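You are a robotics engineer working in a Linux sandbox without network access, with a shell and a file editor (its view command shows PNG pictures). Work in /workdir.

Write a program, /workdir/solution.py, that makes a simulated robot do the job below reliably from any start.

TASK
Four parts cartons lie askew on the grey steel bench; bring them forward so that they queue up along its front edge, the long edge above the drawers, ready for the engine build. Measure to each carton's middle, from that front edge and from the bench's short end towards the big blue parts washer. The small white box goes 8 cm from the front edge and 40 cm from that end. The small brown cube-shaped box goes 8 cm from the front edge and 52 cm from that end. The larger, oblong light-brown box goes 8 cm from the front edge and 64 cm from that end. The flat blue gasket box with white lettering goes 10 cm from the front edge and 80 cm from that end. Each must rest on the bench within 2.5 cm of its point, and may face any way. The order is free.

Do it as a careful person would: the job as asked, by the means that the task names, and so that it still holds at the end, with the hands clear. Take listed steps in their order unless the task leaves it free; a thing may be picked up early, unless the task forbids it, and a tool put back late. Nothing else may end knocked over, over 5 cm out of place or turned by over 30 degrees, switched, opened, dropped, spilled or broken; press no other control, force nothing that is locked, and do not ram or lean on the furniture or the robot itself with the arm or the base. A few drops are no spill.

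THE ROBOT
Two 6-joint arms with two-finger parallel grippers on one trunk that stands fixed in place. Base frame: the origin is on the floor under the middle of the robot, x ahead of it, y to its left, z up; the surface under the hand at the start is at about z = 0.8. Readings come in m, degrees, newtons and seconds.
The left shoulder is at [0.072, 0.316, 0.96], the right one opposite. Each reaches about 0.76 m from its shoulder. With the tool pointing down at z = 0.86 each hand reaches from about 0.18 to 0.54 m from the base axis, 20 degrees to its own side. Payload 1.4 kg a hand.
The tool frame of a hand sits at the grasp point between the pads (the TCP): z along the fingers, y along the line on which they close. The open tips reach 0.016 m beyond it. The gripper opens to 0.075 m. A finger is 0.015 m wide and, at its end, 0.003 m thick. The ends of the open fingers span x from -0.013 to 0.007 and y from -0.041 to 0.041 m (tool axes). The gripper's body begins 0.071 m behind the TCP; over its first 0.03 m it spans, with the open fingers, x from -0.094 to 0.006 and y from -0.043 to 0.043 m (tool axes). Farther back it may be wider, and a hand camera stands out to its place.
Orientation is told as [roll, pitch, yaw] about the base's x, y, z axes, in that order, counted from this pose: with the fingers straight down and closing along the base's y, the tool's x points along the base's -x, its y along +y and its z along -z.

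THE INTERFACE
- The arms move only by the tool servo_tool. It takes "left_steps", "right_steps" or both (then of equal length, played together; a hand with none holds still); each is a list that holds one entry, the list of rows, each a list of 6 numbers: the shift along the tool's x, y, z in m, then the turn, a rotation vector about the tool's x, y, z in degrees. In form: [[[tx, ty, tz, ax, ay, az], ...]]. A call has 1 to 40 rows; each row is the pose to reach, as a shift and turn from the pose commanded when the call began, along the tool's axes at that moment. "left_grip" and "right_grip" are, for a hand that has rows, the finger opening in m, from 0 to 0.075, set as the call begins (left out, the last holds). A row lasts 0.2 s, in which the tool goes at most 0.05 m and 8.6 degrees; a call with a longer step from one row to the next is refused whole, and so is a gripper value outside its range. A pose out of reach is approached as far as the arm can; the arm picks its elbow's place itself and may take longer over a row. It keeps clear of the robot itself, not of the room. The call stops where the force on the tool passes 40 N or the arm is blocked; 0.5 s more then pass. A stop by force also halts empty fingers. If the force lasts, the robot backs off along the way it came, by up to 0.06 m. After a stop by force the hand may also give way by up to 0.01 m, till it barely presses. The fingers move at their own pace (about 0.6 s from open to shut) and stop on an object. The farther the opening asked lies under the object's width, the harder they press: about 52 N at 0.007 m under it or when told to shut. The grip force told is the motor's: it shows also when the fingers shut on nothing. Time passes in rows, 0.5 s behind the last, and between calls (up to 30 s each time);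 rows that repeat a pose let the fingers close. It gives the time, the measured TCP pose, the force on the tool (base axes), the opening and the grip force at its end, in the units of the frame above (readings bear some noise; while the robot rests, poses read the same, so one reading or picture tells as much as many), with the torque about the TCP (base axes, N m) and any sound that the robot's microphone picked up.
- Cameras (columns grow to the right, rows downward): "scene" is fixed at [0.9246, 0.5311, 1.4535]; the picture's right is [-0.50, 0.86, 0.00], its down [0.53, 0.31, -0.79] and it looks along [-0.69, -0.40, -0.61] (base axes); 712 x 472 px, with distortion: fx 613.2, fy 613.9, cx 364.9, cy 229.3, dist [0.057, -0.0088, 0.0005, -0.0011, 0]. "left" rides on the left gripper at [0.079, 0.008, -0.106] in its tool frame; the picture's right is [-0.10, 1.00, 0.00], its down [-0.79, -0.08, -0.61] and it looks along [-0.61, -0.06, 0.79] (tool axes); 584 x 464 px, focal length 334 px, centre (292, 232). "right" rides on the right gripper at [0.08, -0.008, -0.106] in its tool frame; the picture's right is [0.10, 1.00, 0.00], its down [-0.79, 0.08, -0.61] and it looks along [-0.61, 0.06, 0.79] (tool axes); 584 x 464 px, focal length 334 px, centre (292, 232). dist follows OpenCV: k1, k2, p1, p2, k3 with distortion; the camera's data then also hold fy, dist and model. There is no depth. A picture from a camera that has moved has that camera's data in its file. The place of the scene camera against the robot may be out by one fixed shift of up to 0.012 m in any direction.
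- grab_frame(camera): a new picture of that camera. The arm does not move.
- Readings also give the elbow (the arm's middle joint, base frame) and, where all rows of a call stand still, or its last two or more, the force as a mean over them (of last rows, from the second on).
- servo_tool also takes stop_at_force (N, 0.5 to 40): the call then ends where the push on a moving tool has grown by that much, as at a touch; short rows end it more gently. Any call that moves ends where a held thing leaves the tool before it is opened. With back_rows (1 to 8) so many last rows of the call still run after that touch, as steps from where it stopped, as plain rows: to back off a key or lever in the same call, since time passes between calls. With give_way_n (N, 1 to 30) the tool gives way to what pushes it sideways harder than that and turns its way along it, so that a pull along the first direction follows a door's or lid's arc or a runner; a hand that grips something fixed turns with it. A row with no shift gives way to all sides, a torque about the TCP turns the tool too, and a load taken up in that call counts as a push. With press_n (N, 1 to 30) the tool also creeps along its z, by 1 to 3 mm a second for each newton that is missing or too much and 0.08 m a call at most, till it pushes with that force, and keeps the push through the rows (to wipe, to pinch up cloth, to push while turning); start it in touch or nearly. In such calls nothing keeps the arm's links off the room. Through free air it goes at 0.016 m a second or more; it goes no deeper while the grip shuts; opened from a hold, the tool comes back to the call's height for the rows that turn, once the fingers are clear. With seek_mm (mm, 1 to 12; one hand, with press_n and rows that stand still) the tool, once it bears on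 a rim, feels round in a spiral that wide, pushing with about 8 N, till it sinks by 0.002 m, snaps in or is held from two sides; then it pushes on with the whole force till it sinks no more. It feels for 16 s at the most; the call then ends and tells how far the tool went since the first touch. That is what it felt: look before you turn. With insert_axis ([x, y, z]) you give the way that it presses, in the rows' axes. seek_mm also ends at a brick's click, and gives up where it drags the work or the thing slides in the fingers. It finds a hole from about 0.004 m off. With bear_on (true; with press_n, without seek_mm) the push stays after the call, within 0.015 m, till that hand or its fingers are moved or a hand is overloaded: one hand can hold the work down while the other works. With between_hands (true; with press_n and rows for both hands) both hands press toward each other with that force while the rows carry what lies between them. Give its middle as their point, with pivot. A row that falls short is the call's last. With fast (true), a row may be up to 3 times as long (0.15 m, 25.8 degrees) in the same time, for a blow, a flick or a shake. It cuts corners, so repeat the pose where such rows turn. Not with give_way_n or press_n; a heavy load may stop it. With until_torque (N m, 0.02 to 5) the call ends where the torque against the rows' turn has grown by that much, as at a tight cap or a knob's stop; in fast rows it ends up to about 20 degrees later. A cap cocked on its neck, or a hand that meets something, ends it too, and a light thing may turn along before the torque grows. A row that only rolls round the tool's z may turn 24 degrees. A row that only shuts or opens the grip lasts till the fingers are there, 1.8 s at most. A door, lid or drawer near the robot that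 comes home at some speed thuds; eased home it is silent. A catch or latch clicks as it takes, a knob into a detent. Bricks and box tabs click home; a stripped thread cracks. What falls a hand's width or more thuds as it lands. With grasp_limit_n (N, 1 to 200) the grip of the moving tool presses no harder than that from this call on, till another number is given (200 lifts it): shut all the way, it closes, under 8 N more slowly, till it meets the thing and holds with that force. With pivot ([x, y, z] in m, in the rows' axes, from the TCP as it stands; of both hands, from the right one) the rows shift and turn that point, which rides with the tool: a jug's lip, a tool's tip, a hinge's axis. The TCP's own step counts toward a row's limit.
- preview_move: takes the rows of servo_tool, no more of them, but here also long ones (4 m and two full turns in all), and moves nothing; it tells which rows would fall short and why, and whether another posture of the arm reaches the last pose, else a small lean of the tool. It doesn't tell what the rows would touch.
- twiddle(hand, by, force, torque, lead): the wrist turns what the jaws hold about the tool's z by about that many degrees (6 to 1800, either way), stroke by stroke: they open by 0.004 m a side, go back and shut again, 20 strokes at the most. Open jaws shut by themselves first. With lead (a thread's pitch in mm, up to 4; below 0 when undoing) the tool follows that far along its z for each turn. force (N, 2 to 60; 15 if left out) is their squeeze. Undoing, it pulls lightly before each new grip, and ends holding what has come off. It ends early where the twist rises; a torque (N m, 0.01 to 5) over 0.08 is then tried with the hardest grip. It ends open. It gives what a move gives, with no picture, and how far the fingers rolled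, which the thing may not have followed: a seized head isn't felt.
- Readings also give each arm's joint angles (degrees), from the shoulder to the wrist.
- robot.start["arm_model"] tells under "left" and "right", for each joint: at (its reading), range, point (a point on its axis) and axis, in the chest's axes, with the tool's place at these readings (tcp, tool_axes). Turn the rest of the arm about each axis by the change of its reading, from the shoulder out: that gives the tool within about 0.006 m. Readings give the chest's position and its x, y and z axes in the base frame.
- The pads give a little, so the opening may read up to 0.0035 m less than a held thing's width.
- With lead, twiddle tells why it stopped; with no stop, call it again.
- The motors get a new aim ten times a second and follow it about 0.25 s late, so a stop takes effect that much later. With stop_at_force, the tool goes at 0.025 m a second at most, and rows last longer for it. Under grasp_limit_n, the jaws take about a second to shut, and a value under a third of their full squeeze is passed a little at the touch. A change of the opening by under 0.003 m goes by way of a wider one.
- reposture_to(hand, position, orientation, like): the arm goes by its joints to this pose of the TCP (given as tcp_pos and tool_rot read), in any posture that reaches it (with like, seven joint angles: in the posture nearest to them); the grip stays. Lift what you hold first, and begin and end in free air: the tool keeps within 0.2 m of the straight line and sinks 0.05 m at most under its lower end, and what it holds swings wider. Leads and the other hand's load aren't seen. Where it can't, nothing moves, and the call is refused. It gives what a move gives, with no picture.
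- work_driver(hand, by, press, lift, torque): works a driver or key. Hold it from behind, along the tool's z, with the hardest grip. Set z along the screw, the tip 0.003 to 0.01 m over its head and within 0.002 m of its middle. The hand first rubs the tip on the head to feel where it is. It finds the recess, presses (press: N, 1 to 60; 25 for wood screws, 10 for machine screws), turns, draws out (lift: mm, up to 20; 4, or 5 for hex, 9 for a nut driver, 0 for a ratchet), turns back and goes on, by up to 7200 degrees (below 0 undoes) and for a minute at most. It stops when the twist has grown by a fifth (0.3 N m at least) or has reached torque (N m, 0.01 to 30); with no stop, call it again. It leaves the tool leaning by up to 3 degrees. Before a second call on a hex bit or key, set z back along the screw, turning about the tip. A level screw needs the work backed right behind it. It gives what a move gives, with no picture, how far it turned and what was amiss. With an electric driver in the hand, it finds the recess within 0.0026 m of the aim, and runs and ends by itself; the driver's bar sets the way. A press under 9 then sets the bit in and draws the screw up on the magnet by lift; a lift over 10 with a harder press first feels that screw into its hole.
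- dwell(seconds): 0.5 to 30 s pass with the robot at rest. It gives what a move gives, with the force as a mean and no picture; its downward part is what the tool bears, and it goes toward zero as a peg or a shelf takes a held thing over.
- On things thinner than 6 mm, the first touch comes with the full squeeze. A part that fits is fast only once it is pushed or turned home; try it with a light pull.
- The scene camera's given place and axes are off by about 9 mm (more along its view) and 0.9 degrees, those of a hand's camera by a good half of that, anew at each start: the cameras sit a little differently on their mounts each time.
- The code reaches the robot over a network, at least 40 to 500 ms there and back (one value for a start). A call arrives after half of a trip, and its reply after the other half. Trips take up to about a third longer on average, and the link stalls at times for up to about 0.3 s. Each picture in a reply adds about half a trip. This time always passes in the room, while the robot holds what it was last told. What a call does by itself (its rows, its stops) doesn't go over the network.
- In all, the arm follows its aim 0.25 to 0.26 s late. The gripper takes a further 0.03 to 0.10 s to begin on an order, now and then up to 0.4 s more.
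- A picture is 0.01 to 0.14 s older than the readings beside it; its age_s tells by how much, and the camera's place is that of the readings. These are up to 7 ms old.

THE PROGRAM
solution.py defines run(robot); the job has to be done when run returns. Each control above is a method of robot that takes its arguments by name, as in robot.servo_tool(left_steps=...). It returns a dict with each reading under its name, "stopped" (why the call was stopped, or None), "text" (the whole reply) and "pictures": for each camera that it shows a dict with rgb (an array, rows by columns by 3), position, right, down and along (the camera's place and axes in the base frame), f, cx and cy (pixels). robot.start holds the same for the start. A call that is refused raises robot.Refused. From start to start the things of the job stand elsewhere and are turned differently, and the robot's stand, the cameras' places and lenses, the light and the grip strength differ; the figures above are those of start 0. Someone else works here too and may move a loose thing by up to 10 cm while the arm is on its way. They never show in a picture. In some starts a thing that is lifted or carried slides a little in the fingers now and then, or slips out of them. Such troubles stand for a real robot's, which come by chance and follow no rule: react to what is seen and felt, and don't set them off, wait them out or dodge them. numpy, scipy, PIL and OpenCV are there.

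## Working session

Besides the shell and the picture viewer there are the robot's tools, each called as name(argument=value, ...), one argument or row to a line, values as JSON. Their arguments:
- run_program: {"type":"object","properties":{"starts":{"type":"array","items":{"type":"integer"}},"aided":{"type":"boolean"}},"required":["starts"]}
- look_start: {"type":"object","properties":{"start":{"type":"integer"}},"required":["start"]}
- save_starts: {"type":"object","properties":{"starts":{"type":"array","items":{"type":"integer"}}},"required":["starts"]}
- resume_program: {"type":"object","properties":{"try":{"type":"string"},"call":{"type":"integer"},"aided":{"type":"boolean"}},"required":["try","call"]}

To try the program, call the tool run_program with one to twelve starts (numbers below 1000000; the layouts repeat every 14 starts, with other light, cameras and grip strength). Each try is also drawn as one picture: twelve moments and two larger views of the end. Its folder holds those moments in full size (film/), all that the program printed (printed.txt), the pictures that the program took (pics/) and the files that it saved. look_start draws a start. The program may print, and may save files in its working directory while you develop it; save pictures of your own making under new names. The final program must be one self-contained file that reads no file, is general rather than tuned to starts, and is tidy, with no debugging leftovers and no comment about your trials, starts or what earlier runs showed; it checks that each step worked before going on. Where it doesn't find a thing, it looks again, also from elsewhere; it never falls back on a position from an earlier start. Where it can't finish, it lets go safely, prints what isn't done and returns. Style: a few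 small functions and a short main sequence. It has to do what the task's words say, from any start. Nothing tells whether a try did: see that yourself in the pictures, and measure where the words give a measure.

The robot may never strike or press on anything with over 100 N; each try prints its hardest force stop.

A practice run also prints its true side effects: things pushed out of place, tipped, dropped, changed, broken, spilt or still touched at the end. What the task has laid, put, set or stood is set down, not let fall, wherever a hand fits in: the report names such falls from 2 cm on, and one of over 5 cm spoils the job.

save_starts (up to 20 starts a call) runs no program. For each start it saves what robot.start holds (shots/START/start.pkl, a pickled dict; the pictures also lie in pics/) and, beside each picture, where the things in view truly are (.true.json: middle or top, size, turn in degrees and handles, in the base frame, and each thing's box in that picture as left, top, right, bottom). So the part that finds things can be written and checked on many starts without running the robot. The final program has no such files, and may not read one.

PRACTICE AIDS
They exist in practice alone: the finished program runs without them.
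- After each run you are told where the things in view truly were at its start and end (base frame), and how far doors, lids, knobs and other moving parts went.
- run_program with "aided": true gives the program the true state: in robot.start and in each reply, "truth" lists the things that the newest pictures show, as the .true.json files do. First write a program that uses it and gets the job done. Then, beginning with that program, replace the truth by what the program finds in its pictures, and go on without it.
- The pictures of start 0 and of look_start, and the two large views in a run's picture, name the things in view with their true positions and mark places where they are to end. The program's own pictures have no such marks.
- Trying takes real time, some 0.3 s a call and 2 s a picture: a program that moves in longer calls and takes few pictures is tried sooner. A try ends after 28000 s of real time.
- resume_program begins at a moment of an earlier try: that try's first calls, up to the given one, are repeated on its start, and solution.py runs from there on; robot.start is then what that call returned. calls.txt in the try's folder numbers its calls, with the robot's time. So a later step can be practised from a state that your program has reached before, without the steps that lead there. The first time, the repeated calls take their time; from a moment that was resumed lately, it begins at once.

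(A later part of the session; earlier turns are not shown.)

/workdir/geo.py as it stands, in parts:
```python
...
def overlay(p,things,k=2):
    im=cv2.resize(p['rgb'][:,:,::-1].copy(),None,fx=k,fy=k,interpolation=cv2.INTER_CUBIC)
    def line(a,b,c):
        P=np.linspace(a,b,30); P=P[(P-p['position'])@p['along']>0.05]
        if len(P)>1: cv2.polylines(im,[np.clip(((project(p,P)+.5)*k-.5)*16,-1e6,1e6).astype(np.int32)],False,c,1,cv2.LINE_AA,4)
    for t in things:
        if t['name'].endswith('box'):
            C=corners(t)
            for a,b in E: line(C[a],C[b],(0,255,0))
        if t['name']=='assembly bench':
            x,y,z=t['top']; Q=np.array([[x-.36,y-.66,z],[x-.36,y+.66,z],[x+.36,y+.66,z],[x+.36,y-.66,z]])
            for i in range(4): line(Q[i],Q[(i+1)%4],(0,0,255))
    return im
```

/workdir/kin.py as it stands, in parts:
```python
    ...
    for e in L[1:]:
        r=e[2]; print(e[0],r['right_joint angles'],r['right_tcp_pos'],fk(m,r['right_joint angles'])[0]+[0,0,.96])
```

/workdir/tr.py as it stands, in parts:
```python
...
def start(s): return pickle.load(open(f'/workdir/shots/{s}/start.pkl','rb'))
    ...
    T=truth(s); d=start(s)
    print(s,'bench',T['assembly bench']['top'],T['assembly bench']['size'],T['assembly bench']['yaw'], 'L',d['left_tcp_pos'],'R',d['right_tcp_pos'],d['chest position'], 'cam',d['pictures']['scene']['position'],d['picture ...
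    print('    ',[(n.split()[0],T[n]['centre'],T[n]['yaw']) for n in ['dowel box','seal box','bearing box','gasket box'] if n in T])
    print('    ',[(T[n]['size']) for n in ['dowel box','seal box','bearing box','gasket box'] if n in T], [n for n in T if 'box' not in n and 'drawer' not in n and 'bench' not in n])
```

View /workdir/v/a.png

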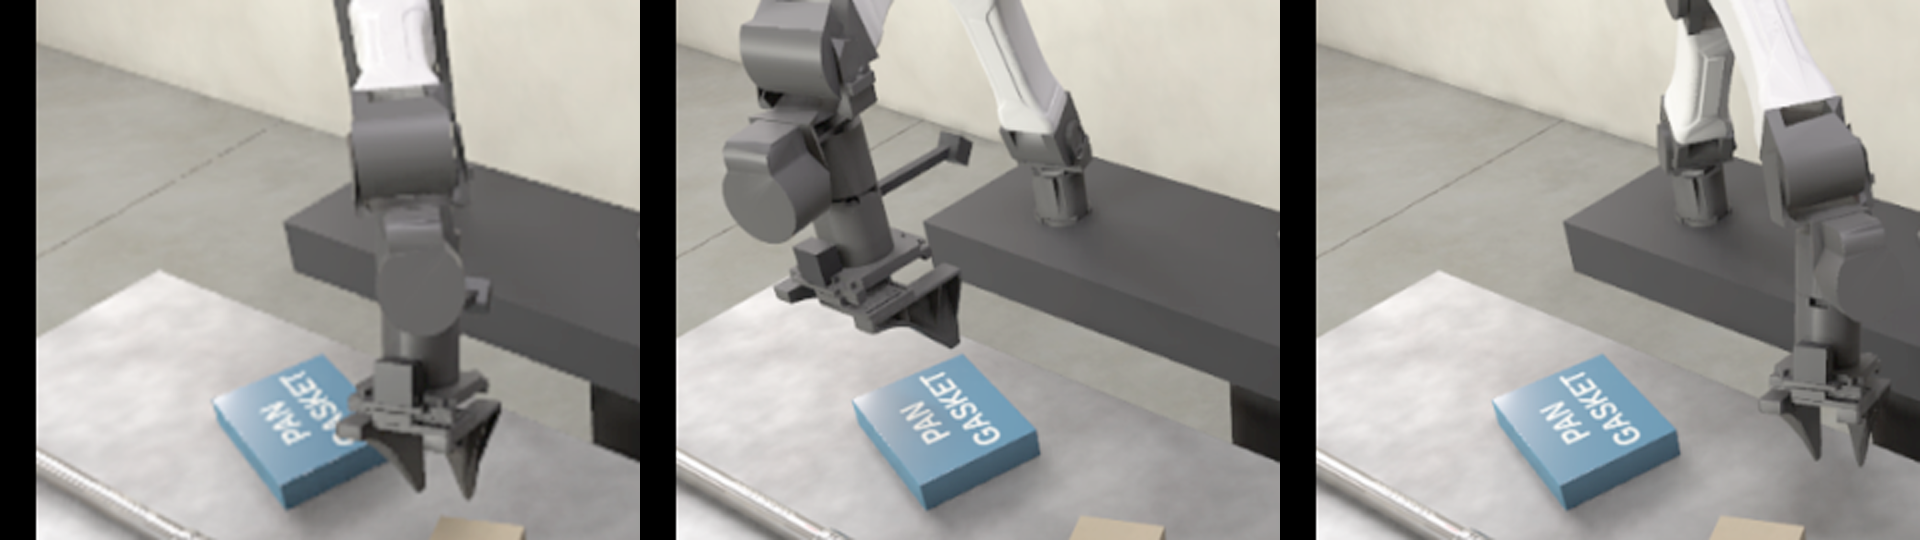

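```bash
cd /workdir; cat > solution.py <<'E'
import itertools, pickle
from dataclasses import dataclass
import numpy as np
from scipy.spatial.transform import Rotation

UP = np.array([0.0, 0.0, 1.0])
SIDE = {"left": 1, "right": -1}
DOWN = np.diag([-1.0, 1.0, -1.0])
OPEN, TIP = 0.075, 0.016
CORNERS = np.array(list(itertools.product((-1.0, 1.0), repeat=3)))

@dataclass(eq=False)
class Carton:
    name: str
    size: tuple
    from_front: float
    from_end: float
    pose: np.ndarray = None

def turn(yaw):
    c, s = np.cos(yaw), np.sin(yaw)
    return np.array([[c, -s, 0], [s, c, 0], [0, 0, 1]])

def pointing(yaw, lean):
    return Rotation.from_euler("yz", [-lean, yaw]).as_matrix() @ DOWN

def reach_slack(hand, p, R):
    wrist = p - R @ [0.044, 0, 0.166] - [0.06, 0.3 * SIDE[hand], 0.96]
    local = turn(-np.arctan2(wrist[1], wrist[0])) @ R
    pitch = np.arctan2(-local[2, 2], local[0, 2])
    out = np.hypot(*wrist[:2]) - 0.02 - 0.074 * np.cos(pitch)
    rise = wrist[2] + 0.074 * np.sin(pitch)
    span = np.hypot(out, rise)
    forearm = np.arccos(np.clip((span**2 + 0.252**2 - 0.264**2) / (2 * 0.252 * span), -1, 1)) - np.arctan2(rise, out)
    bend = np.degrees(pitch - forearm) - 13.8
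    roll = np.degrees(np.arctan2(local[1, 0], local[1, 1]))
    return min(0.516 - span, span - 0.12, (88 - abs(bend)) * 0.004, (118 - abs(roll)) * 0.004)

def block(lo, hi):
    return (np.add(lo, hi) + CORNERS * np.subtract(hi, lo)) / 2

def hand_parts(opening):
    w = opening / 2
    finger = np.vstack([block((-.013, w, .014), (.007, w + .004, TIP)), block((-.06, w - .012, -.071), (.007, w + .016, -.06))])
    return [finger, finger * [1, -1, 1], block((-.094, -.055, -.11), (.006, .055, -.071))]

def hand_points(opening):
    parts = hand_parts(opening) + [block((.06, -.025, -.125), (.1, .025, -.087))]
    return np.unique(np.vstack([(p[:, None] * t + p[None] * (1 - t)).reshape(-1, 3) for p in parts for t in (0, .2, .4)]).round(2), axis=0)

def clearance(points, cartons, z):
    gaps = [1.0]
    for c in cartons:
        q = np.abs((points - [*c.pose[:2], z + c.size[2] / 2]) @ turn(c.pose[2])) - np.divide(c.size, 2)
        gaps.append(np.min(np.linalg.norm(np.maximum(q, 0), axis=-1) + np.minimum(q.max(-1), 0)))
    return min(gaps)

LOG = []
class Rig:
    def __init__(self, robot):
        self.robot, self.now = robot, robot.start
    def pose(self, hand):
        return np.array(self.now[hand + "_tcp_pos"]), Rotation.from_euler("xyz", self.now[hand + "_tool_rot"], degrees=True).as_matrix() @ DOWN
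    def move(self, hand, p, R=None, step=0.03, hold=1, grip=None, tag='', **options):
        p0, R0 = self.pose(hand)
        R = R0 if R is None else R
        whole = np.r_[R0.T @ (p - p0), Rotation.from_matrix(R0.T @ R).as_rotvec(degrees=True)]
        n = min(int(max(np.linalg.norm(whole[:3]) / step, np.linalg.norm(whole[3:]) / 6)) + 1, 40 - hold)
        options[hand + "_steps"] = [np.outer(np.minimum(np.arange(1, n + hold + 1) / n, 1), whole).tolist()]
        if grip is not None:
            options[hand + "_grip"] = grip
        r = self.now = self.robot.servo_tool(**options)
        print(f"{r['clock']:6.1f} {tag:8s}", hand[0], np.round(p, 3), 'err', np.round((self.pose(hand)[0] - p) * 1000).astype(int), 'rot %.1f' % np.degrees(Rotation.from_matrix(R.T @ self.pose(hand)[1]).magnitude()), 'F', r[hand + '_contact_force'], 'g', r[hand + '_grip_width'], (r['stopped'] or '')[:70], 'OOR' if 'out of reach' in r['text'] else '')
    def settle(self, hand, p, R, tol=0.003, **options):
        for _ in range(3):
            self.move(hand, p, R, **options)
            if np.linalg.norm(self.pose(hand)[0] - p) < tol:
                break
    def shot(self, cam, tag):
        r = self.robot.grab_frame(camera=cam)
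        LOG.append(dict(tag=tag, cam=cam, pic=r['pictures'][cam], truth=r['truth'], now={k: v for k, v in self.now.items() if k != 'pictures'}))
        return {t['name']: t for t in r['truth']}
    def park(self, hand):
        p, R = self.pose(hand)
        if p[2] < 0.92:
            self.move(hand, p + UP * (0.93 - p[2]), tag='rise')
        self.move(hand, np.array([0.17, 0.5 * SIDE[hand], 1.0]), pointing(0.4 * SIDE[hand], 0), grip=OPEN, tag='park')

def plan_hold(c, goal, others, z):
    grasp = min(c.size[:2]) < 0.06
    best = None
    for hand, q, lean in itertools.product(SIDE, range(4 if grasp else 24), np.radians(range(0, 50, 5))):
        yaw = c.pose[2] + q * np.pi / (2 if grasp else 12)
        R = pointing(yaw, lean)
        across = c.size[(q + 1) % 2]
        opening = OPEN if grasp else 0.04 if c.size[0] < .1 else .07
        tip = max(0.008, c.size[2] - 0.035) if grasp else c.size[2]
        low = z + tip + TIP * np.cos(lean)
        high = z + c.size[2] + 0.02 + TIP
        spots = [np.r_[xy, h] for xy in (c.pose[:2], goal) for h in (low, high)]
        slack = min(reach_slack(hand, p, R) for p in spots)
        if slack < 0.008: continue
        pts = hand_points(opening) @ R.T
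        gap = min(clearance(pts + p, others, z) for p in spots[::2])
        cost = lean + 40 * max(0, 0.03 - slack) + 100 * max(0, 0.02 - gap) + 0.15 * abs(np.angle(np.exp(1j * yaw))) + (0.4 if grasp and across > 0.055 else 0) + np.hypot(goal[0], goal[1] - .3 * SIDE[hand])
        if best is None or cost < best[0]:
            best = cost, hand, R, opening, low, high, (np.degrees([yaw, lean]).round(), round(slack, 3), round(gap, 3))
    return best

def run(robot):
    rig = Rig(robot)
    T = {t['name']: t for t in robot.start['truth']}
    cartons = [Carton("seal box", (.05, .05, .067), .08, .52), Carton("dowel box", (.05, .06, .025), .08, .40),
               Carton("bearing box", (.075, .1, .055), .08, .64), Carton("gasket box", (.16, .12, .03), .10, .80)]
    bx, by, z = T['assembly bench']['top']
    def upd(tag):
        T.update(rig.shot('scene', tag))
        for c in cartons:
            t = T[c.name]; c.pose = np.r_[t['centre'][:2], np.radians(t['yaw'])]
        print('   TRUTH', tag, [(c.name[:4], T[c.name]['centre'], T[c.name]['yaw'], T[c.name]['tilt']) for c in cartons])
    for h in SIDE: rig.park(h)
    upd('first')
    for h, x, y, zz, yaw, lean in [('left', .21, .52, 1.05, 5, 12), ('left', .25, .42, 1.08, 5, 18), ('left', .26, .2, 1.06, -10, 15), ('right', .23, -.38, 1.05, 5, 10), ('right', .26, -.15, 1.06, 10, 15)]:
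        R = pointing(*np.radians([yaw, lean])); p = np.array([x, y, zz])
        if y == -.38: rig.park('left')
        rig.move(h, p, R, grip=0.004, hold=2, tag='survey')
        rig.shot(h, 'survey')
    rig.park('right')
    upd('second')
    for c in cartons:
      for attempt in range(3):
        goal = np.array([bx - .36 + c.from_front, by + .66 - c.from_end])
        if np.linalg.norm(goal - c.pose[:2]) < .012: break
        cost, hand, R, opening, low, high, info = plan_hold(c, goal, [o for o in cartons if o is not c], z)
        print('PLAN', c.name, hand, info)
        rig.settle(hand, np.r_[c.pose[:2], high], R, tag='hover')
        t = rig.shot(hand, 'hover ' + c.name).get(c.name, T[c.name])
        if np.linalg.norm(t['centre'][:2] - c.pose[:2]) > .005:
            print('MOVED'); rig.park(hand); upd('moved'); continue
        if opening == OPEN:
            rig.move(hand, np.r_[c.pose[:2], low], R, step=.01, tag='down', stop_at_force=15)
            rig.settle(hand, np.r_[c.pose[:2], low], R, tag='down2')
            rig.move(hand, rig.pose(hand)[0], grip=0.0, grasp_limit_n=20, hold=5, tag='shut')
            p, _ = rig.pose(hand)
            rig.move(hand, p + UP * .018, step=.008, tag='lift')
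            print('   ', rig.shot(hand, 'held ' + c.name).get(c.name))
            rig.settle(hand, np.r_[goal, p[2] + .018], R, step=.015, tag='carry')
            print('   ', rig.shot(hand, 'held ' + c.name).get(c.name))
            rig.move(hand, np.r_[goal, p[2] - .005], R, step=.006, tag='lower')
            print('   ', rig.shot(hand, 'held ' + c.name).get(c.name))
            rig.move(hand, rig.pose(hand)[0], grip=OPEN, hold=3, tag='open')
        else:
            rig.move(hand, np.r_[c.pose[:2], low], R, step=.01, grip=opening, tag='down')
            axis = (-UP @ rig.pose(hand)[1]).tolist()
            rig.move(hand, rig.pose(hand)[0], hold=6, press_n=6, insert_axis=axis, tag='press')
            p, _ = rig.pose(hand)
            print('   ', rig.shot(hand, 'press ' + c.name).get(c.name))
            end = p + np.r_[goal - c.pose[:2], 0]
            for k in range(2):
                rig.move(hand, end, R, step=.012, press_n=6, insert_axis=axis, tag='drag')
                print('   ', rig.shot(hand, 'drag ' + c.name).get(c.name))
        p, _ = rig.pose(hand)
        rig.move(hand, p + UP * .06, step=.015, tag='up')
        rig.park(hand)
        upd('after ' + c.name)
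    pickle.dump(LOG, open('log.pkl', 'wb'))
E
python3 -c "
from solution import *
for h, x, y, zz, yaw, lean in [('left', .21, .52, 1.05, 5, 12), ('left', .25, .42, 1.08, 5, 18), ('left', .26, .2, 1.06, -10, 15), ('right', .23, -.38, 1.05, 5, 10), ('right', .26, -.15, 1.06, 10, 15),('left',.17,.5,1.0,23,0),('right',.4393,.0421,.9752,14.5,21.6),('right',.2933,-.119,1.1081,0,23.4)]:
    print(reach_slack(h,np.array([x,y,zz]),pointing(*np.radians([yaw,lean]))))
print(hand_points(.075).shape)
"
```

```text
0.013463948317725112
0.013398275005116318
0.026249120111919978
0.008846942631391585
0.025939109362587486
0.03254830589948989
-0.0003916058216306695
0.0009281660761710669
(338, 3)
```

run_program(
  starts=[9],
  aided=true,
)

```text
start 9: the program ran to its end; ended at 135 s after 81 calls; force stops 0; side effects: none; picture: runs/004_start9/film.png
truly, at the start (base frame, m): dowel box middle [0.574, 0.346, 0.812], turned -174.0 degrees; assembly bench top [0.71, -0.01, 0.8], turned -90.0 degrees; seal box middle [0.584, 0.227, 0.834], turned -25.0 degrees; bearing box middle [0.562, 0.071, 0.827], turned -70.0 degrees; gasket box middle [0.477, -0.275, 0.815], turned -110.0 degrees
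truly, at the end (base frame, m): dowel box middle [0.434, 0.248, 0.812], turned -174.0 degrees; assembly bench top [0.71, -0.01, 0.8], turned -90.0 degrees; seal box middle [0.434, 0.127, 0.834], turned -26.0 degrees; bearing box middle [0.429, 0.01, 0.827], turned -69.0 degrees; gasket box middle [0.453, -0.156, 0.815], turned -109.0 degrees
truly, parts that move: gasket drawer slides from 0 (shut) to 360 (open) mm: 0 at the start, 0 to 0 on the way, 0 at the end; number 2 connecting rod turns from -28 (shut) to 28 (open) degrees: 28 at the start, 28 to 28 on the way, 28 at the end; torque setting grip turns from 0 (shut) to 300 (open) degrees: 200 at the start, 200 to 200 on the way, 200 at the end; fastener drawer slides from 0 (shut) to 360 (open) mm: 0 at the start, 0 to 0 on the way, 0 at the end; number 1 connecting rod turns from -28 (shut) to 28 (open) degrees: 28 at the start, 28 to 28 on the way, 28 at the end
     l [0.431 0.008 0.868] err [39 -3 -2] rot 9.3 F [5.9, -0.7, 7.2] g 0.0399  
    {'name': 'bearing box', 'centre': [0.481, 0.01, 0.827], 'size': [0.075, 0.1, 0.055], 'yaw': -73.0, 'tilt': 0, 'foot_top_z': [0.8, 0.855]}
 105.1 drag     l [0.431 0.008 0.868] err [ 6 -8 -1] rot 2.1 F [5.3, 1.6, 6.6] g 0.0398  
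    {'name': 'bearing box', 'centre': [0.451, 0.004, 0.827], 'size': [0.075, 0.1, 0.055], 'yaw': -72.0, 'tilt': 0, 'foot_top_z': [0.8, 0.855]}
 107.2 up       l [ 0.438 -0.001  0.927] err [-36   9 -38] rot 11.8 F [-4.0, 3.8, -1.0] g 0.0397  
 108.5 rise     l [0.402 0.009 0.93 ] err [ 1  1 -9] rot 1.1 F [-0.3, 1.2, -2.1] g 0.0397  
 113.2 park     l [0.17 0.5  1.  ] err [-4 -3 -2] rot 1.3 F [-1.5, -3.7, -2.6] g 0.0747  
   TRUTH after bearing box [('seal', [0.434, 0.127, 0.834], -26.0, 0), ('dowe', [0.434, 0.248, 0.812], -174.0, 0), ('bear', [0.429, 0.01, 0.827], -69.0, 0), ('gask', [0.477, -0.275, 0.815], -110.0, 0)]
PLAN gasket box right (array([-5.,  0.]), np.float64(0.051), np.float64(0.073))
 117.7 hover    r [ 0.477 -0.275  0.866] err [ 0 -1  5] rot 0.5 F [-4.9, -1.0, -0.2] g 0.0751  
 118.8 hover    r [ 0.477 -0.275  0.866] err [ 0 -1 -1] rot 0.3 F [-4.2, -0.1, 0.3] g 0.0751  
 120.3 down     r [ 0.477 -0.275  0.846] err [2 0 2] rot 0.4 F [-3.8, -0.6, 0.8] g 0.0699  
 122.4 press    r [ 0.479 -0.275  0.848] err [ 2  0 -3] rot 0.3 F [5.4, -0.7, 6.6] g 0.0698  
    {'name': 'gasket box', 'centre': [0.477, -0.275, 0.815], 'size': [0.16, 0.12, 0.03], 'yaw': -110.0, 'tilt': 0, 'foot_top_z': [0.8, 0.83]}
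 125.7 drag     r [ 0.454 -0.151  0.845] err [  4 -10   0] rot 1.7 F [-7.2, -6.1, 6.2] g 0.0698  
    {'name': 'gasket box', 'centre': [0.455, -0.162, 0.815], 'size': [0.16, 0.12, 0.03], 'yaw': -109.0, 'tilt': 0, 'foot_top_z': [0.8, 0.83]}
 127.1 drag     r [ 0.454 -0.151  0.845] err [ 2 -3  0] rot 1.1 F [-4.9, -4.6, 7.0] g 0.07  
    {'name': 'gasket box', 'centre': [0.453, -0.156, 0.815], 'size': [0.16, 0.12, 0.03], 'yaw': -109.0, 'tilt': 0, 'foot_top_z': [0.8, 0.83]}
 129.0 up       r [ 0.456 -0.153  0.905] err [ -4   8 -20] rot 2.4 F [-5.2, -2.4, -1.1] g 0.0699  
 130.3 rise     r [ 0.452 -0.145  0.93 ] err [-1 -1  0] rot 0.1 F [-2.7, -1.9, -1.4] g 0.0699  
 134.4 park     r [ 0.17 -0.5   1.  ] err [ 0  5 -4] rot 0.7 F [-1.5, 2.7, -2.2] g 0.0748  
   TRUTH after gasket box [('seal', [0.434, 0.127, 0.834], -26.0, 0), ('dowe', [0.434, 0.248, 0.812], -174.0, 0), ('bear', [0.429, 0.01, 0.827], -69.0, 0), ('gask', [0.453, -0.156, 0.815], -109.0, 0)]
```

```bash
cd /workdir; sed -e "s/'size.*\], 'yaw/'yaw/; s/'name': //; s/, 'foot_top_z.*//" runs/004_start9/printed.txt | grep -v TRUTH | sed -n 1,72p | cut -c1-170
```

```text
   1.7 park     l [0.17 0.5  1.  ] err [ 1 -1  2] rot 0.3 F [1.5, 2.4, 1.8] g 0.0752  
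   5.5 park     r [ 0.17 -0.5   1.  ] err [-1  5  1] rot 0.5 F [-1.7, 3.2, -1.5] g 0.075  
   7.7 survey   l [0.21 0.52 1.05] err [-1  3 -4] rot 0.7 F [-0.7, -3.4, -2.3] g 0.004  
   9.8 survey   l [0.25 0.42 1.08] err [3 1 1] rot 1.0 F [1.4, 1.3, 1.2] g 0.004  
  12.8 survey   l [0.26 0.2  1.06] err [-5 -1  0] rot 0.9 F [-1.1, 1.4, -2.0] g 0.004  
  16.1 park     l [0.17 0.5  1.  ] err [ 3 -3 -1] rot 0.7 F [1.8, 0.3, 0.3] g 0.0751  
  18.2 survey   r [ 0.23 -0.38  1.05] err [ 0 -5 -4] rot 0.3 F [-0.3, 0.4, -3.3] g 0.0032  
  21.2 survey   r [ 0.26 -0.15  1.06] err [-4 -1  0] rot 0.1 F [-2.6, -2.1, -2.3] g 0.0032  
  24.9 park     r [ 0.17 -0.5   1.  ] err [4 7 0] rot 0.9 F [0.0, 1.8, -1.8] g 0.0751  
PLAN seal box left (array([-25.,  25.]), np.float64(0.031), np.float64(0.048))
  29.5 hover    l [0.584 0.227 0.903] err [-4  1  1] rot 0.8 F [-7.2, 0.3, -1.0] g 0.0751  
  30.6 hover    l [0.584 0.227 0.903] err [ 0 -1  1] rot 0.3 F [-7.1, 0.8, -1.4] g 0.0751  
  34.0 down     l [0.584 0.227 0.847] err [3 1 5] rot 0.7 F [6.7, -0.8, 1.4] g 0.0751  
  35.1 down2    l [0.584 0.227 0.847] err [ 1  1 -1] rot 0.4 F [-2.8, 0.0, 0.5] g 0.0751  
  38.8 shut     l [0.585 0.228 0.846] err [-2  0 -5] rot 0.6 F [-0.2, -0.1, 1.1] g 0.0495  
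  40.6 lift     l [0.583 0.228 0.859] err [ -6  -1 -13] rot 1.7 F [-5.0, 0.8, -1.7] g 0.0495  
    {'seal box', 'centre': [0.576, 0.227, 0.838], 'yaw': -26.0, 'tilt': 2
  44.7 carry    l [0.43  0.13  0.859] err [1 2 1] rot 0.3 F [5.8, -2.4, -2.7] g 0.0495  
    {'seal box', 'centre': [0.431, 0.129, 0.853], 'yaw': -25.0, 'tilt': 1
  47.0 lower    l [0.43  0.13  0.836] err [3 1 6] rot 0.9 F [1.0, 0.4, -0.9] g 0.0495  
    {'seal box', 'centre': [0.433, 0.127, 0.835], 'yaw': -26.0, 'tilt': 2
  48.9 open     l [0.432 0.13  0.842] err [1 0 0] rot 0.1 F [-1.2, 0.1, 0.1] g 0.075  
  50.6 up       l [0.433 0.13  0.902] err [-1 -1 -6] rot 0.3 F [1.6, 0.0, -1.7] g 0.075  
  51.9 rise     l [0.432 0.13  0.93 ] err [ 2  0 -1] rot 0.1 F [-0.4, 0.1, -1.4] g 0.075  
  56.0 park     l [0.17 0.5  1.  ] err [-1 -5  2] rot 0.9 F [-2.2, -3.2, -1.9] g 0.075  
PLAN dowel box left (array([ 6., 20.]), np.float64(0.039), np.float64(0.038))
  60.4 hover    l [0.574 0.346 0.861] err [-6  1  6] rot 0.3 F [-8.3, 0.1, -0.9] g 0.075  
  61.4 hover    l [0.574 0.346 0.861] err [-2  1 -1] rot 0.4 F [-6.0, -0.2, 0.0] g 0.075  
  64.0 down     l [0.574 0.346 0.823] err [ 7  0 -1] rot 0.5 F [0.9, 0.7, 1.2] g 0.075  
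  65.1 down2    l [0.574 0.346 0.823] err [ 0 -1 -9] rot 0.4 F [6.9, 1.5, 0.2] g 0.075  
  66.2 down2    l [0.574 0.346 0.823] err [-4  0 -3] rot 0.7 F [1.6, -0.3, 0.1] g 0.075  
  67.3 down2    l [0.574 0.346 0.823] err [-2  1  0] rot 0.4 F [-7.1, -0.2, -2.1] g 0.075  
  70.1 shut     l [0.572 0.347 0.823] err [2 0 1] rot 0.4 F [-3.4, -0.4, 0.6] g 0.0598  
  72.2 lift     l [0.574 0.346 0.841] err [-2 -2 -3] rot 0.7 F [8.4, 0.7, -1.2] g 0.0598  
    {'dowel box', 'centre': [0.572, 0.346, 0.827], 'yaw': -174.0, 'tilt': 1
  76.7 carry    l [0.43  0.25  0.841] err [2 3 0] rot 0.7 F [-1.2, 1.9, -0.8] g 0.0598  
  77.9 carry    l [0.43  0.25  0.841] err [-1  2  0] rot 0.1 F [2.9, -0.3, -1.1] g 0.0598  
    {'dowel box', 'centre': [0.43, 0.252, 0.831], 'yaw': -174.0, 'tilt': 0
  79.9 lower    l [0.43  0.25  0.818] err [ 3 -1  8] rot 0.9 F [-4.4, 0.9, 0.4] g 0.0598  
    {'dowel box', 'centre': [0.434, 0.248, 0.816], 'yaw': -174.0, 'tilt': 1
  81.9 open     l [0.433 0.249 0.826] err [0 0 0] rot 0.1 F [-1.0, 1.3, 0.1] g 0.0749  
  83.5 up       l [0.433 0.249 0.886] err [-2  1 -7] rot 0.9 F [-0.8, -0.4, -1.7] g 0.0749  
  84.8 rise     l [0.431 0.249 0.93 ] err [1 0 0] rot 0.4 F [0.8, 0.2, -1.4] g 0.0749  
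  88.3 park     l [0.17 0.5  1.  ] err [ 1 -4  2] rot 0.9 F [-1.7, -2.7, -1.7] g 0.0749  
PLAN bearing box left (array([-10.,  30.]), np.float64(0.036), np.float64(0.03))
  93.7 hover    l [0.562 0.071 0.891] err [-7  3  4] rot 0.5 F [-6.3, 2.9, -1.6] g 0.0749  
  94.8 hover    l [0.562 0.071 0.891] err [ 2 -1 -1] rot 0.3 F [-7.5, 3.9, -1.7] g 0.0749  
  97.3 down     l [0.562 0.071 0.869] err [ 0 -2  0] rot 0.4 F [-0.9, 1.3, 2.1] g 0.0451  
  99.4 press    l [0.562 0.069 0.869] err [ 1 -1 -2] rot 0.8 F [3.5, -2.0, 6.7] g 0.0395  
    {'bearing box', 'centre': [0.562, 0.071, 0.827], 'yaw': -70.0, 'tilt': 0
 103.2 drag     l [0.431 0.008 0.868] err [39 -3 -2] rot 9.3 F [5.9, -0.7, 7.2] g 0.0399  
    {'bearing box', 'centre': [0.481, 0.01, 0.827], 'yaw': -73.0, 'tilt': 0
 105.1 drag     l [0.431 0.008 0.868] err [ 6 -8 -1] rot 2.1 F [5.3, 1.6, 6.6] g 0.0398  
    {'bearing box', 'centre': [0.451, 0.004, 0.827], 'yaw': -72.0, 'tilt': 0
 107.2 up       l [ 0.438 -0.001  0.927] err [-36   9 -38] rot 11.8 F [-4.0, 3.8, -1.0] g 0.0397  
 108.5 rise     l [0.402 0.009 0.93 ] err [ 1  1 -9] rot 1.1 F [-0.3, 1.2, -2.1] g 0.0397  
 113.2 park     l [0.17 0.5  1.  ] err [-4 -3 -2] rot 1.3 F [-1.5, -3.7, -2.6] g 0.0747  
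PLAN gasket box right (array([-5.,  0.]), np.float64(0.051), np.float64(0.073))
 117.7 hover    r [ 0.477 -0.275  0.866] err [ 0 -1  5] rot 0.5 F [-4.9, -1.0, -0.2] g 0.0751  
 118.8 hover    r [ 0.477 -0.275  0.866] err [ 0 -1 -1] rot 0.3 F [-4.2, -0.1, 0.3] g 0.0751  
 120.3 down     r [ 0.477 -0.275  0.846] err [2 0 2] rot 0.4 F [-3.8, -0.6, 0.8] g 0.0699  
 122.4 press    r [ 0.479 -0.275  0.848] err [ 2  0 -3] rot 0.3 F [5.4, -0.7, 6.6] g 0.0698  
    {'gasket box', 'centre': [0.477, -0.275, 0.815], 'yaw': -110.0, 'tilt': 0
 125.7 drag     r [ 0.454 -0.151  0.845] err [  4 -10   0] rot 1.7 F [-7.2, -6.1, 6.2] g 0.0698  
    {'gasket box', 'centre': [0.455, -0.162, 0.815], 'yaw': -109.0, 'tilt': 0
 127.1 drag     r [ 0.454 -0.151  0.845] err [ 2 -3  0] rot 1.1 F [-4.9, -4.6, 7.0] g 0.07  
    {'gasket box', 'centre': [0.453, -0.156, 0.815], 'yaw': -109.0, 'tilt': 0
 129.0 up       r [ 0.456 -0.153  0.905] err [ -4   8 -20] rot 2.4 F [-5.2, -2.4, -1.1] g 0.0699  
 130.3 rise     r [ 0.452 -0.145  0.93 ] err [-1 -1  0] rot 0.1 F [-2.7, -1.9, -1.4] g 0.0699  
 134.4 park     r [ 0.17 -0.5   1.  ] err [ 0  5 -4] rot 0.7 F [-1.5, 2.7, -2.2] g 0.0748  
```

```bash
cd /workdir; python3 - <<'E'
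s=open('solution.py').read()
s=s.replace("""        self.robot, self.now = robot, robot.start
""","""        self.robot, self.now = robot, robot.start
        self.aim = {h: self.pose(h) for h in SIDE}
""")
s=s.replace("""grip=None, tag='', **options):
        p0, R0 = self.pose(hand)
        R = R0 if R is None else R
""","""grip=None, tag='', **options):
        p0, R0 = self.aim[hand]
        R = R0 if R is None else R
        self.aim[hand] = p, R
""")
s=s.replace("""        for _ in range(3):
            self.move(hand, p, R, **options)
            if np.linalg.norm(self.pose(hand)[0] - p) < tol:
                break
""","""        self.move(hand, p, R, **options)
        for _ in range(2):
            e = p - self.pose(hand)[0]
            if np.linalg.norm(e) < tol:
                break
            self.move(hand, self.aim[hand][0] + e, R, **options)
""")
a=s.index("        rig.settle(hand, np.r_[c.pose[:2], high]"); b=s.index("        rig.park(hand)\n        upd('after")
s=s[:a]+"""        rig.move(hand, np.r_[c.pose[:2], high + .025], R, hold=0, tag='above')
        rig.move(hand, np.r_[c.pose[:2], high], R, step=.01, tag='hover')
        t = rig.shot(hand, 'hover ' + c.name).get(c.name, T[c.name])
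        if np.linalg.norm(t['centre'][:2] - c.pose[:2]) > .005:
            print('MOVED'); rig.park(hand); upd('moved'); continue
        def show(tag):
            t = rig.shot(hand, tag + ' ' + c.name).get(c.name)
            if t: print('      box', t['centre'], t['yaw'], t['tilt'], 'tcp', rig.pose(hand)[0].round(3), 'goal', goal.round(3))
        aim = lambda: rig.aim[hand][0]
        at = lambda: rig.pose(hand)[0]
        if opening == OPEN:
            rig.move(hand, aim() + np.r_[c.pose[:2], low] - at(), R, step=.01, tag='down')
            print('      want', np.r_[c.pose[:2], low].round(3), at())
            rig.move(hand, aim(), grip=0.0, grasp_limit_n=20, hold=0, tag='shut')
            show('shut')
            p = at()
            rig.move(hand, p + UP * .025, step=.008, tag='lift')
            rig.move(hand, np.r_[goal, p[2] + .02], R, step=.015, tag='carry')
            rig.move(hand, np.r_[goal, p[2] - .012], R, step=.006, tag='lower')
            show('held')
            rig.move(hand, aim(), grip=OPEN, hold=2, tag='open')
            rig.move(hand, aim() + UP * .07, step=.015, tag='up')
        else:
            rig.move(hand, aim() + np.r_[c.pose[:2], low] - at(), R, step=.006, grip=opening, tag='down')
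            axis = (-UP @ R).tolist()
            rig.move(hand, aim(), hold=6, press_n=4, insert_axis=axis, tag='press')
            p = at()
            show('press')
            end = p[:2] + goal - c.pose[:2]
            for k in range(3):
                if np.linalg.norm(end - at()[:2]) < .004: break
                rig.move(hand, aim() + np.r_[end - at()[:2], 0], R, step=.012, press_n=4, insert_axis=axis, tag='drag')
            show('drag')
            rig.move(hand, np.r_[at()[:2], aim()[2]], rig.pose(hand)[1], tag='relax')
            rig.move(hand, aim() + UP * .07, step=.015, tag='up')
            rig.aim[hand] = rig.pose(hand)
"""+s[b:]
s=s.replace("""        if p[2] < 0.92:
            self.move(hand, p + UP * (0.93 - p[2]), tag='rise')""","""        if p[2] < 0.915:
            self.move(hand, p + UP * (0.93 - p[2]), hold=0, tag='rise')""")
open('solution.py','w').write(s)
E
```

```text
(no output)
```

run_program(
  starts=[5,6,15],
  aided=true,
)

```text
start 5: the program ran to its end; ended at 140 s after 88 calls; force stops 0; side effects: none; picture: runs/005_start5/film.png
truly, at the start (base frame, m): dowel box middle [0.454, 0.261, 0.812], turned 46.0 degrees; assembly bench top [0.61, -0.01, 0.8], turned -90.0 degrees; seal box middle [0.477, 0.16, 0.834], turned 74.0 degrees; bearing box middle [0.455, 0.063, 0.827], turned -70.0 degrees; gasket box middle [0.372, -0.393, 0.815], turned -110.0 degrees; torque setting grip middle [0.557, -0.199, 0.815], turned to 200.0 degrees (shut 0.0, open 300.0); sponge middle [0.57, 0.51, 0.816]; gasket drawer middle [0.441, 0.275, 0.682], slid to 0.0 (shut 0.0, open 0.36); fastener drawer middle [0.441, -0.295, 0.682], slid to 0.0 (shut 0.0, open 0.36); paste brush middle [0.57, 0.212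, 0.805], turned -85.0 degrees
truly, at the end (base frame, m): dowel box middle [0.334, 0.25, 0.812], turned 47.0 degrees; assembly bench top [0.61, -0.01, 0.8], turned -90.0 degrees; seal box middle [0.334, 0.128, 0.834], turned 76.0 degrees; bearing box middle [0.335, 0.006, 0.827], turned -54.0 degrees; gasket box middle [0.35, -0.148, 0.815], turned -110.0 degrees; socket middle [0.55, -0.59, 0.845], turned 89.0 degrees; torque wrench middle [0.553, -0.437, 0.818], turned 89.0 degrees; sponge middle [0.57, 0.51, 0.816]
truly, parts that move: torque setting grip turns from 0 (shut) to 300 (open) degrees: 200 at the start, 200 to 200 on the way, 200 at the end; gasket drawer slides from 0 (shut) to 360 (open) mm: 0 at the start, 0 to 0 on the way, 0 at the end; fastener drawer slides from 0 (shut) to 360 (open) mm: 0 at the start, 0 to 0 on the way, 0 at the end; number 2 connecting rod turns from -28 (shut) to 28 (open) degrees: 28 at the start, 28 to 28 on the way, 28 at the end; number 1 connecting rod turns from -28 (shut) to 28 (open) degrees: 28 at the start, 28 to 28 on the way, 28 at the end; tester reset button slides from 0 (shut) to 4 (open) mm: -0 at the start, -0 to -0 on the way, -0 at the end
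0.3, 0.9, 1.5] g 0.0749  
 104.8 down     l [0.342 0.008 0.859] err [ 4 -3 14] rot 1.7 F [1.9, 0.8, 4.3] g 0.048  
 106.8 press    l [0.342 0.008 0.859] err [ 4 -2 14] rot 1.5 F [1.8, -0.6, 5.8] g 0.0395  
      box [0.345, 0.006, 0.827] -56.0 0 tcp [0.346 0.006 0.873] goal [0.33 0.01]
 108.2 drag     l [0.327 0.012 0.859] err [17 -5 15] rot 4.3 F [5.6, -1.4, 6.4] g 0.0396  
 109.3 drag     l [0.314 0.016 0.859] err [29 -8 15] rot 6.8 F [6.9, -0.8, 6.0] g 0.0396  
 110.3 drag     l [0.302 0.019 0.859] err [ 28 -11  15] rot 7.2 F [6.1, -0.7, 5.9] g 0.0396  
      box [0.335, 0.006, 0.827] -54.0 0 tcp [0.33  0.008 0.874] goal [0.33 0.01]
 111.7 relax    l [0.33  0.008 0.859] err [ 2 -1 14] rot 1.2 F [0.4, 0.0, 7.8] g 0.0396  
 113.5 up       l [0.33  0.008 0.929] err [ 2 -1 -6] rot 0.3 F [4.7, -2.7, -0.4] g 0.0396  
 117.9 park     l [0.17 0.5  1.  ] err [ 0 -2  0] rot 1.3 F [-1.1, -3.3, -1.9] g 0.0745  
   TRUTH after bearing box [('seal', [0.334, 0.128, 0.834], 76.0, 0), ('dowe', [0.334, 0.25, 0.812], 47.0, 0), ('bear', [0.335, 0.006, 0.827], -54.0, 0), ('gask', [0.372, -0.393, 0.815], -110.0, 0)]
PLAN gasket box right (array([-5.,  0.]), np.float64(0.133), np.float64(0.057))
 121.2 above    r [ 0.372 -0.393  0.891] err [-4  0  4] rot 0.4 F [-3.9, 0.5, 0.0] g 0.075  
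 122.6 hover    r [ 0.372 -0.393  0.866] err [ 1 -1  6] rot 0.8 F [-0.7, -0.9, 2.4] g 0.075  
 124.6 down     r [ 0.371 -0.392  0.84 ] err [ 2 -1  6] rot 0.7 F [2.6, -1.8, 1.2] g 0.0699  
 126.6 press    r [ 0.371 -0.392  0.84 ] err [ 2 -1  5] rot 0.7 F [0.4, 0.0, 4.8] g 0.0699  
      box [0.372, -0.393, 0.815] -110.0 0 tcp [ 0.372 -0.393  0.846] goal [ 0.35 -0.15]
 131.7 drag     r [ 0.349 -0.149  0.84 ] err [ 2 -8  5] rot 1.1 F [-2.4, -5.4, 6.6] g 0.0696  
 132.7 drag     r [ 0.348 -0.142  0.84 ] err [ 2 -8  6] rot 1.1 F [0.4, -3.0, 6.8] g 0.0696  
      box [0.35, -0.148, 0.815] -110.0 0 tcp [ 0.35  -0.15   0.846] goal [ 0.35 -0.15]
 133.8 relax    r [ 0.35 -0.15  0.84] err [ 1 -1  5] rot 0.3 F [2.7, 0.8, 8.2] g 0.0698  
 135.6 up       r [ 0.35 -0.15  0.91] err [ -2  -2 -12] rot 0.9 F [-2.8, -1.7, -3.0] g 0.0699  
 136.6 rise     r [ 0.349 -0.152  0.93 ] err [0 0 0] rot 0.1 F [-0.3, -0.8, -1.7] g 0.0699  
 140.2 park     r [ 0.17 -0.5   1.  ] err [-1  4 -2] rot 0.9 F [0.0, 2.0, -0.9] g 0.0748  
   TRUTH after gasket box [('seal', [0.334, 0.128, 0.834], 76.0, 0), ('dowe', [0.334, 0.25, 0.812], 47.0, 0), ('bear', [0.335, 0.006, 0.827], -54.0, 0), ('gask', [0.35, -0.148, 0.815], -110.0, 0)]

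start 6: the program ran to its end; ended at 179 s after 95 calls; force stops 0; side effects: none; picture: runs/005_start6/film.png
truly, at the start (base frame, m): dowel box middle [0.567, 0.269, 0.812], turned 163.0 degrees; assembly bench top [0.71, -0.01, 0.8], turned -90.0 degrees; seal box middle [0.548, 0.175, 0.834], turned 44.0 degrees; bearing box middle [0.537, -0.048, 0.827], turned -70.0 degrees; gasket box middle [0.481, -0.362, 0.815], turned -110.0 degrees; torque setting grip middle [0.657, -0.199, 0.815], turned to 200.0 degrees (shut 0.0, open 300.0); fastener drawer middle [0.541, -0.295, 0.682], slid to 0.0 (shut 0.0, open 0.36)
truly, at the end (base frame, m): dowel box middle [0.433, 0.251, 0.812], turned 158.0 degrees; assembly bench top [0.71, -0.01, 0.8], turned -90.0 degrees; seal box middle [0.434, 0.135, 0.834], turned 44.0 degrees; bearing box middle [0.441, 0.01, 0.827], turned -52.0 degrees; gasket box middle [0.452, -0.16, 0.815], turned -109.0 degrees
truly, parts that move: torque setting grip turns from 0 (shut) to 300 (open) degrees: 200 at the start, 200 to 200 on the way, 200 at the end; fastener drawer slides from 0 (shut) to 360 (open) mm: 0 at the start, 0 to 0 on the way, 0 at the end; gasket drawer slides from 0 (shut) to 360 (open) mm: 0 at the start, 0 to 0 on the way, 0 at the end; number 1 connecting rod turns from -28 (shut) to 28 (open) degrees: 28 at the start, 28 to 28 on the way, 28 at the end; tester reset button slides from 0 (shut) to 4 (open) mm: -0 at the start, -0 to -0 on the way, -0 at the end
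 [2.1, -2.0, 1.6] g 0.0747  
 136.3 down     l [0.458 0.018 0.868] err [ 1 -2 10] rot 1.2 F [7.2, -5.6, 3.5] g 0.0535  
 138.5 press    l [0.458 0.018 0.868] err [ 2 -4 10] rot 2.0 F [5.4, -4.2, 5.8] g 0.0396  
      box [0.459, 0.018, 0.827] -50.0 0 tcp [0.46  0.014 0.878] goal [0.43 0.01]
 140.6 drag     l [0.429 0.01  0.868] err [26  0 11] rot 5.8 F [6.6, -0.6, 4.9] g 0.0396  
 142.2 drag     l [0.405 0.005 0.868] err [27 -4 11] rot 6.3 F [6.1, -1.1, 4.9] g 0.0396  
 143.4 drag     l [0.404 0.01  0.868] err [29 -7 11] rot 7.0 F [6.1, -2.0, 5.4] g 0.0396  
      box [0.441, 0.01, 0.827] -52.0 0 tcp [0.433 0.002 0.879] goal [0.43 0.01]
 145.3 relax    l [0.433 0.002 0.868] err [ 2  1 11] rot 1.1 F [-0.6, 0.7, 7.7] g 0.0395  
 147.3 up       l [0.433 0.002 0.938] err [ 1  3 -7] rot 0.3 F [-2.9, 3.4, -2.3] g 0.04  
 152.2 park     l [0.17 0.5  1.  ] err [ 0 -4 -7] rot 0.2 F [-1.9, -3.2, -1.9] g 0.075  
   TRUTH after bearing box [('seal', [0.434, 0.135, 0.834], 44.0, 0), ('dowe', [0.433, 0.251, 0.812], 158.0, 0), ('bear', [0.441, 0.01, 0.827], -52.0, 0), ('gask', [0.481, -0.362, 0.815], -110.0, 0)]
PLAN gasket box right (array([-5.,  0.]), np.float64(0.043), np.float64(0.057))
 156.4 above    r [ 0.481 -0.362  0.891] err [0 1 5] rot 1.5 F [-10.8, 1.1, -1.9] g 0.0745  
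 158.1 hover    r [ 0.481 -0.362  0.866] err [2 1 8] rot 1.7 F [-0.8, 0.6, 1.1] g 0.0745  
 160.5 down     r [ 0.479 -0.363  0.838] err [4 2 9] rot 1.6 F [1.7, -0.3, 3.1] g 0.0697  
 162.8 press    r [ 0.479 -0.363  0.838] err [5 2 8] rot 1.7 F [4.7, -0.7, 4.7] g 0.0697  
      box [0.481, -0.362, 0.815] -110.0 0 tcp [ 0.483 -0.361  0.846] goal [ 0.45 -0.15]
 167.9 drag     r [ 0.448 -0.151  0.838] err [ 6 -5  7] rot 1.8 F [-6.2, -4.9, 5.2] g 0.0693  
 169.1 drag     r [ 0.447 -0.144  0.838] err [ 6 -4  7] rot 1.8 F [-3.3, -4.4, 4.8] g 0.0694  
      box [0.452, -0.16, 0.815] -109.0 0 tcp [ 0.452 -0.149  0.845] goal [ 0.45 -0.15]
 170.8 relax    r [ 0.452 -0.149  0.838] err [ 0 -1  7] rot 0.7 F [2.9, 0.8, 8.7] g 0.0696  
 172.8 up       r [ 0.452 -0.149  0.908] err [ -1  -1 -19] rot 0.5 F [-0.8, 0.0, -2.0] g 0.0698  
 174.1 rise     r [ 0.452 -0.15   0.93 ] err [1 0 3] rot 0.7 F [-7.0, -2.0, -2.4] g 0.0698  
 178.3 park     r [ 0.17 -0.5   1.  ] err [-1  0 -3] rot 1.3 F [-1.6, 2.0, -2.3] g 0.0748  
   TRUTH after gasket box [('seal', [0.434, 0.135, 0.834], 44.0, 0), ('dowe', [0.433, 0.251, 0.812], 158.0, 0), ('bear', [0.441, 0.01, 0.827], -52.0, 0), ('gask', [0.452, -0.16, 0.815], -109.0, 0)]

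start 15: the program ran to its end; ended at 179 s after 88 calls; force stops 0; side effects: none; picture: runs/005_start15/film.png
truly, at the start (base frame, m): dowel box middle [0.511, 0.245, 0.812], turned 91.0 degrees; assembly bench top [0.66, -0.01, 0.8], turned -90.0 degrees; seal box middle [0.503, 0.151, 0.834], turned -2.0 degrees; bearing box middle [0.522, -0.056, 0.827], turned -70.0 degrees; gasket box middle [0.436, -0.373, 0.815], turned -110.0 degrees; torque setting grip middle [0.607, -0.199, 0.815], turned to 200.0 degrees (shut 0.0, open 300.0); fastener drawer middle [0.491, -0.295, 0.682], slid to 0.0 (shut 0.0, open 0.36); sponge middle [0.62, 0.51, 0.816]
truly, at the end (base frame, m): dowel box middle [0.382, 0.252, 0.812], turned 92.0 degrees; assembly bench top [0.66, -0.01, 0.8], turned -90.0 degrees; seal box middle [0.381, 0.131, 0.834], turned -1.0 degrees; bearing box middle [0.388, 0.009, 0.827], turned -60.0 degrees; gasket box middle [0.4, -0.157, 0.815], turned -110.0 degrees
truly, parts that move: torque setting grip turns from 0 (shut) to 300 (open) degrees: 200 at the start, 200 to 200 on the way, 200 at the end; fastener drawer slides from 0 (shut) to 360 (open) mm: 0 at the start, 0 to 0 on the way, 0 at the end; gasket drawer slides from 0 (shut) to 360 (open) mm: 0 at the start, 0 to 0 on the way, 0 at the end; number 1 connecting rod turns from -28 (shut) to 28 (open) degrees: 28 at the start, 28 to 28 on the way, 28 at the end; tester reset button slides from 0 (shut) to 4 (open) mm: -0 at the start, -0 to -0 on the way, -0 at the end
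F [-8.5, 6.5, -2.6] g 0.0751  
 131.4 hover    l [0.406 0.014 0.891] err [0 0 6] rot 0.7 F [0.3, 0.6, 1.0] g 0.0751  
 134.3 down     l [0.406 0.014 0.865] err [1 0 8] rot 0.6 F [-0.1, -0.1, 2.7] g 0.0484  
 136.6 press    l [0.406 0.014 0.865] err [ 1 -1  8] rot 0.6 F [4.7, -2.7, 6.1] g 0.0398  
      box [0.406, 0.014, 0.827] -63.0 0 tcp [0.407 0.014 0.873] goal [0.38 0.01]
 139.0 drag     l [0.38  0.01  0.865] err [22  2  9] rot 4.7 F [7.0, 0.2, 5.8] g 0.0393  
 140.6 drag     l [0.358 0.008 0.865] err [23 -1  9] rot 5.1 F [6.6, -1.1, 7.4] g 0.0397  
      box [0.388, 0.009, 0.827] -60.0 0 tcp [0.381 0.006 0.874] goal [0.38 0.01]
 142.6 relax    l [0.381 0.006 0.865] err [2 1 9] rot 0.9 F [0.6, -0.3, 6.1] g 0.0396  
 144.7 up       l [0.381 0.006 0.935] err [  0   2 -13] rot 0.8 F [1.3, -0.2, -2.5] g 0.0395  
 149.7 park     l [0.17 0.5  1.  ] err [-1 -2 -1] rot 1.0 F [-2.3, -2.9, -1.8] g 0.0747  
   TRUTH after bearing box [('seal', [0.381, 0.131, 0.834], -1.0, 0), ('dowe', [0.382, 0.252, 0.812], 92.0, 0), ('bear', [0.388, 0.009, 0.827], -60.0, 0), ('gask', [0.436, -0.373, 0.815], -110.0, 0)]
PLAN gasket box right (array([-5.,  0.]), np.float64(0.084), np.float64(0.063))
 154.1 above    r [ 0.436 -0.373  0.891] err [-4  0  2] rot 1.3 F [-10.1, 2.0, -2.4] g 0.075  
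 155.8 hover    r [ 0.436 -0.373  0.866] err [-1  1  6] rot 1.5 F [-0.1, -1.0, 2.2] g 0.075  
 158.9 down     r [ 0.437 -0.374  0.84 ] err [0 2 7] rot 1.5 F [0.0, -0.2, 2.0] g 0.07  
 161.2 press    r [ 0.437 -0.374  0.84 ] err [1 2 7] rot 1.3 F [2.3, -1.1, 6.0] g 0.0699  
      box [0.436, -0.373, 0.815] -110.0 0 tcp [ 0.438 -0.372  0.847] goal [ 0.4  -0.15]
 166.8 drag     r [ 0.401 -0.151  0.84 ] err [ 2 -7  4] rot 1.6 F [-3.1, -4.9, 5.8] g 0.07  
 168.1 drag     r [ 0.4   -0.142  0.84 ] err [ 2 -7  4] rot 1.6 F [-3.8, -4.3, 5.7] g 0.0703  
      box [0.4, -0.157, 0.815] -110.0 0 tcp [ 0.401 -0.148  0.845] goal [ 0.4  -0.15]
 170.1 relax    r [ 0.401 -0.148  0.84 ] err [ 0 -1  4] rot 0.4 F [3.5, 0.6, 7.7] g 0.0699  
 172.3 up       r [ 0.401 -0.148  0.91 ] err [ -3  -1 -16] rot 0.6 F [3.4, 0.7, -2.4] g 0.0699  
 173.6 rise     r [ 0.398 -0.149  0.93 ] err [-1  0  1] rot 0.1 F [-1.4, -1.6, -3.0] g 0.0699  
 177.8 park     r [ 0.17 -0.5   1.  ] err [-1  3 -3] rot 0.8 F [-1.8, 2.4, -2.3] g 0.0748  
   TRUTH after gasket box [('seal', [0.381, 0.131, 0.834], -1.0, 0), ('dowe', [0.382, 0.252, 0.812], 92.0, 0), ('bear', [0.388, 0.009, 0.827], -60.0, 0), ('gask', [0.4, -0.157, 0.815], -110.0, 0)]
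```

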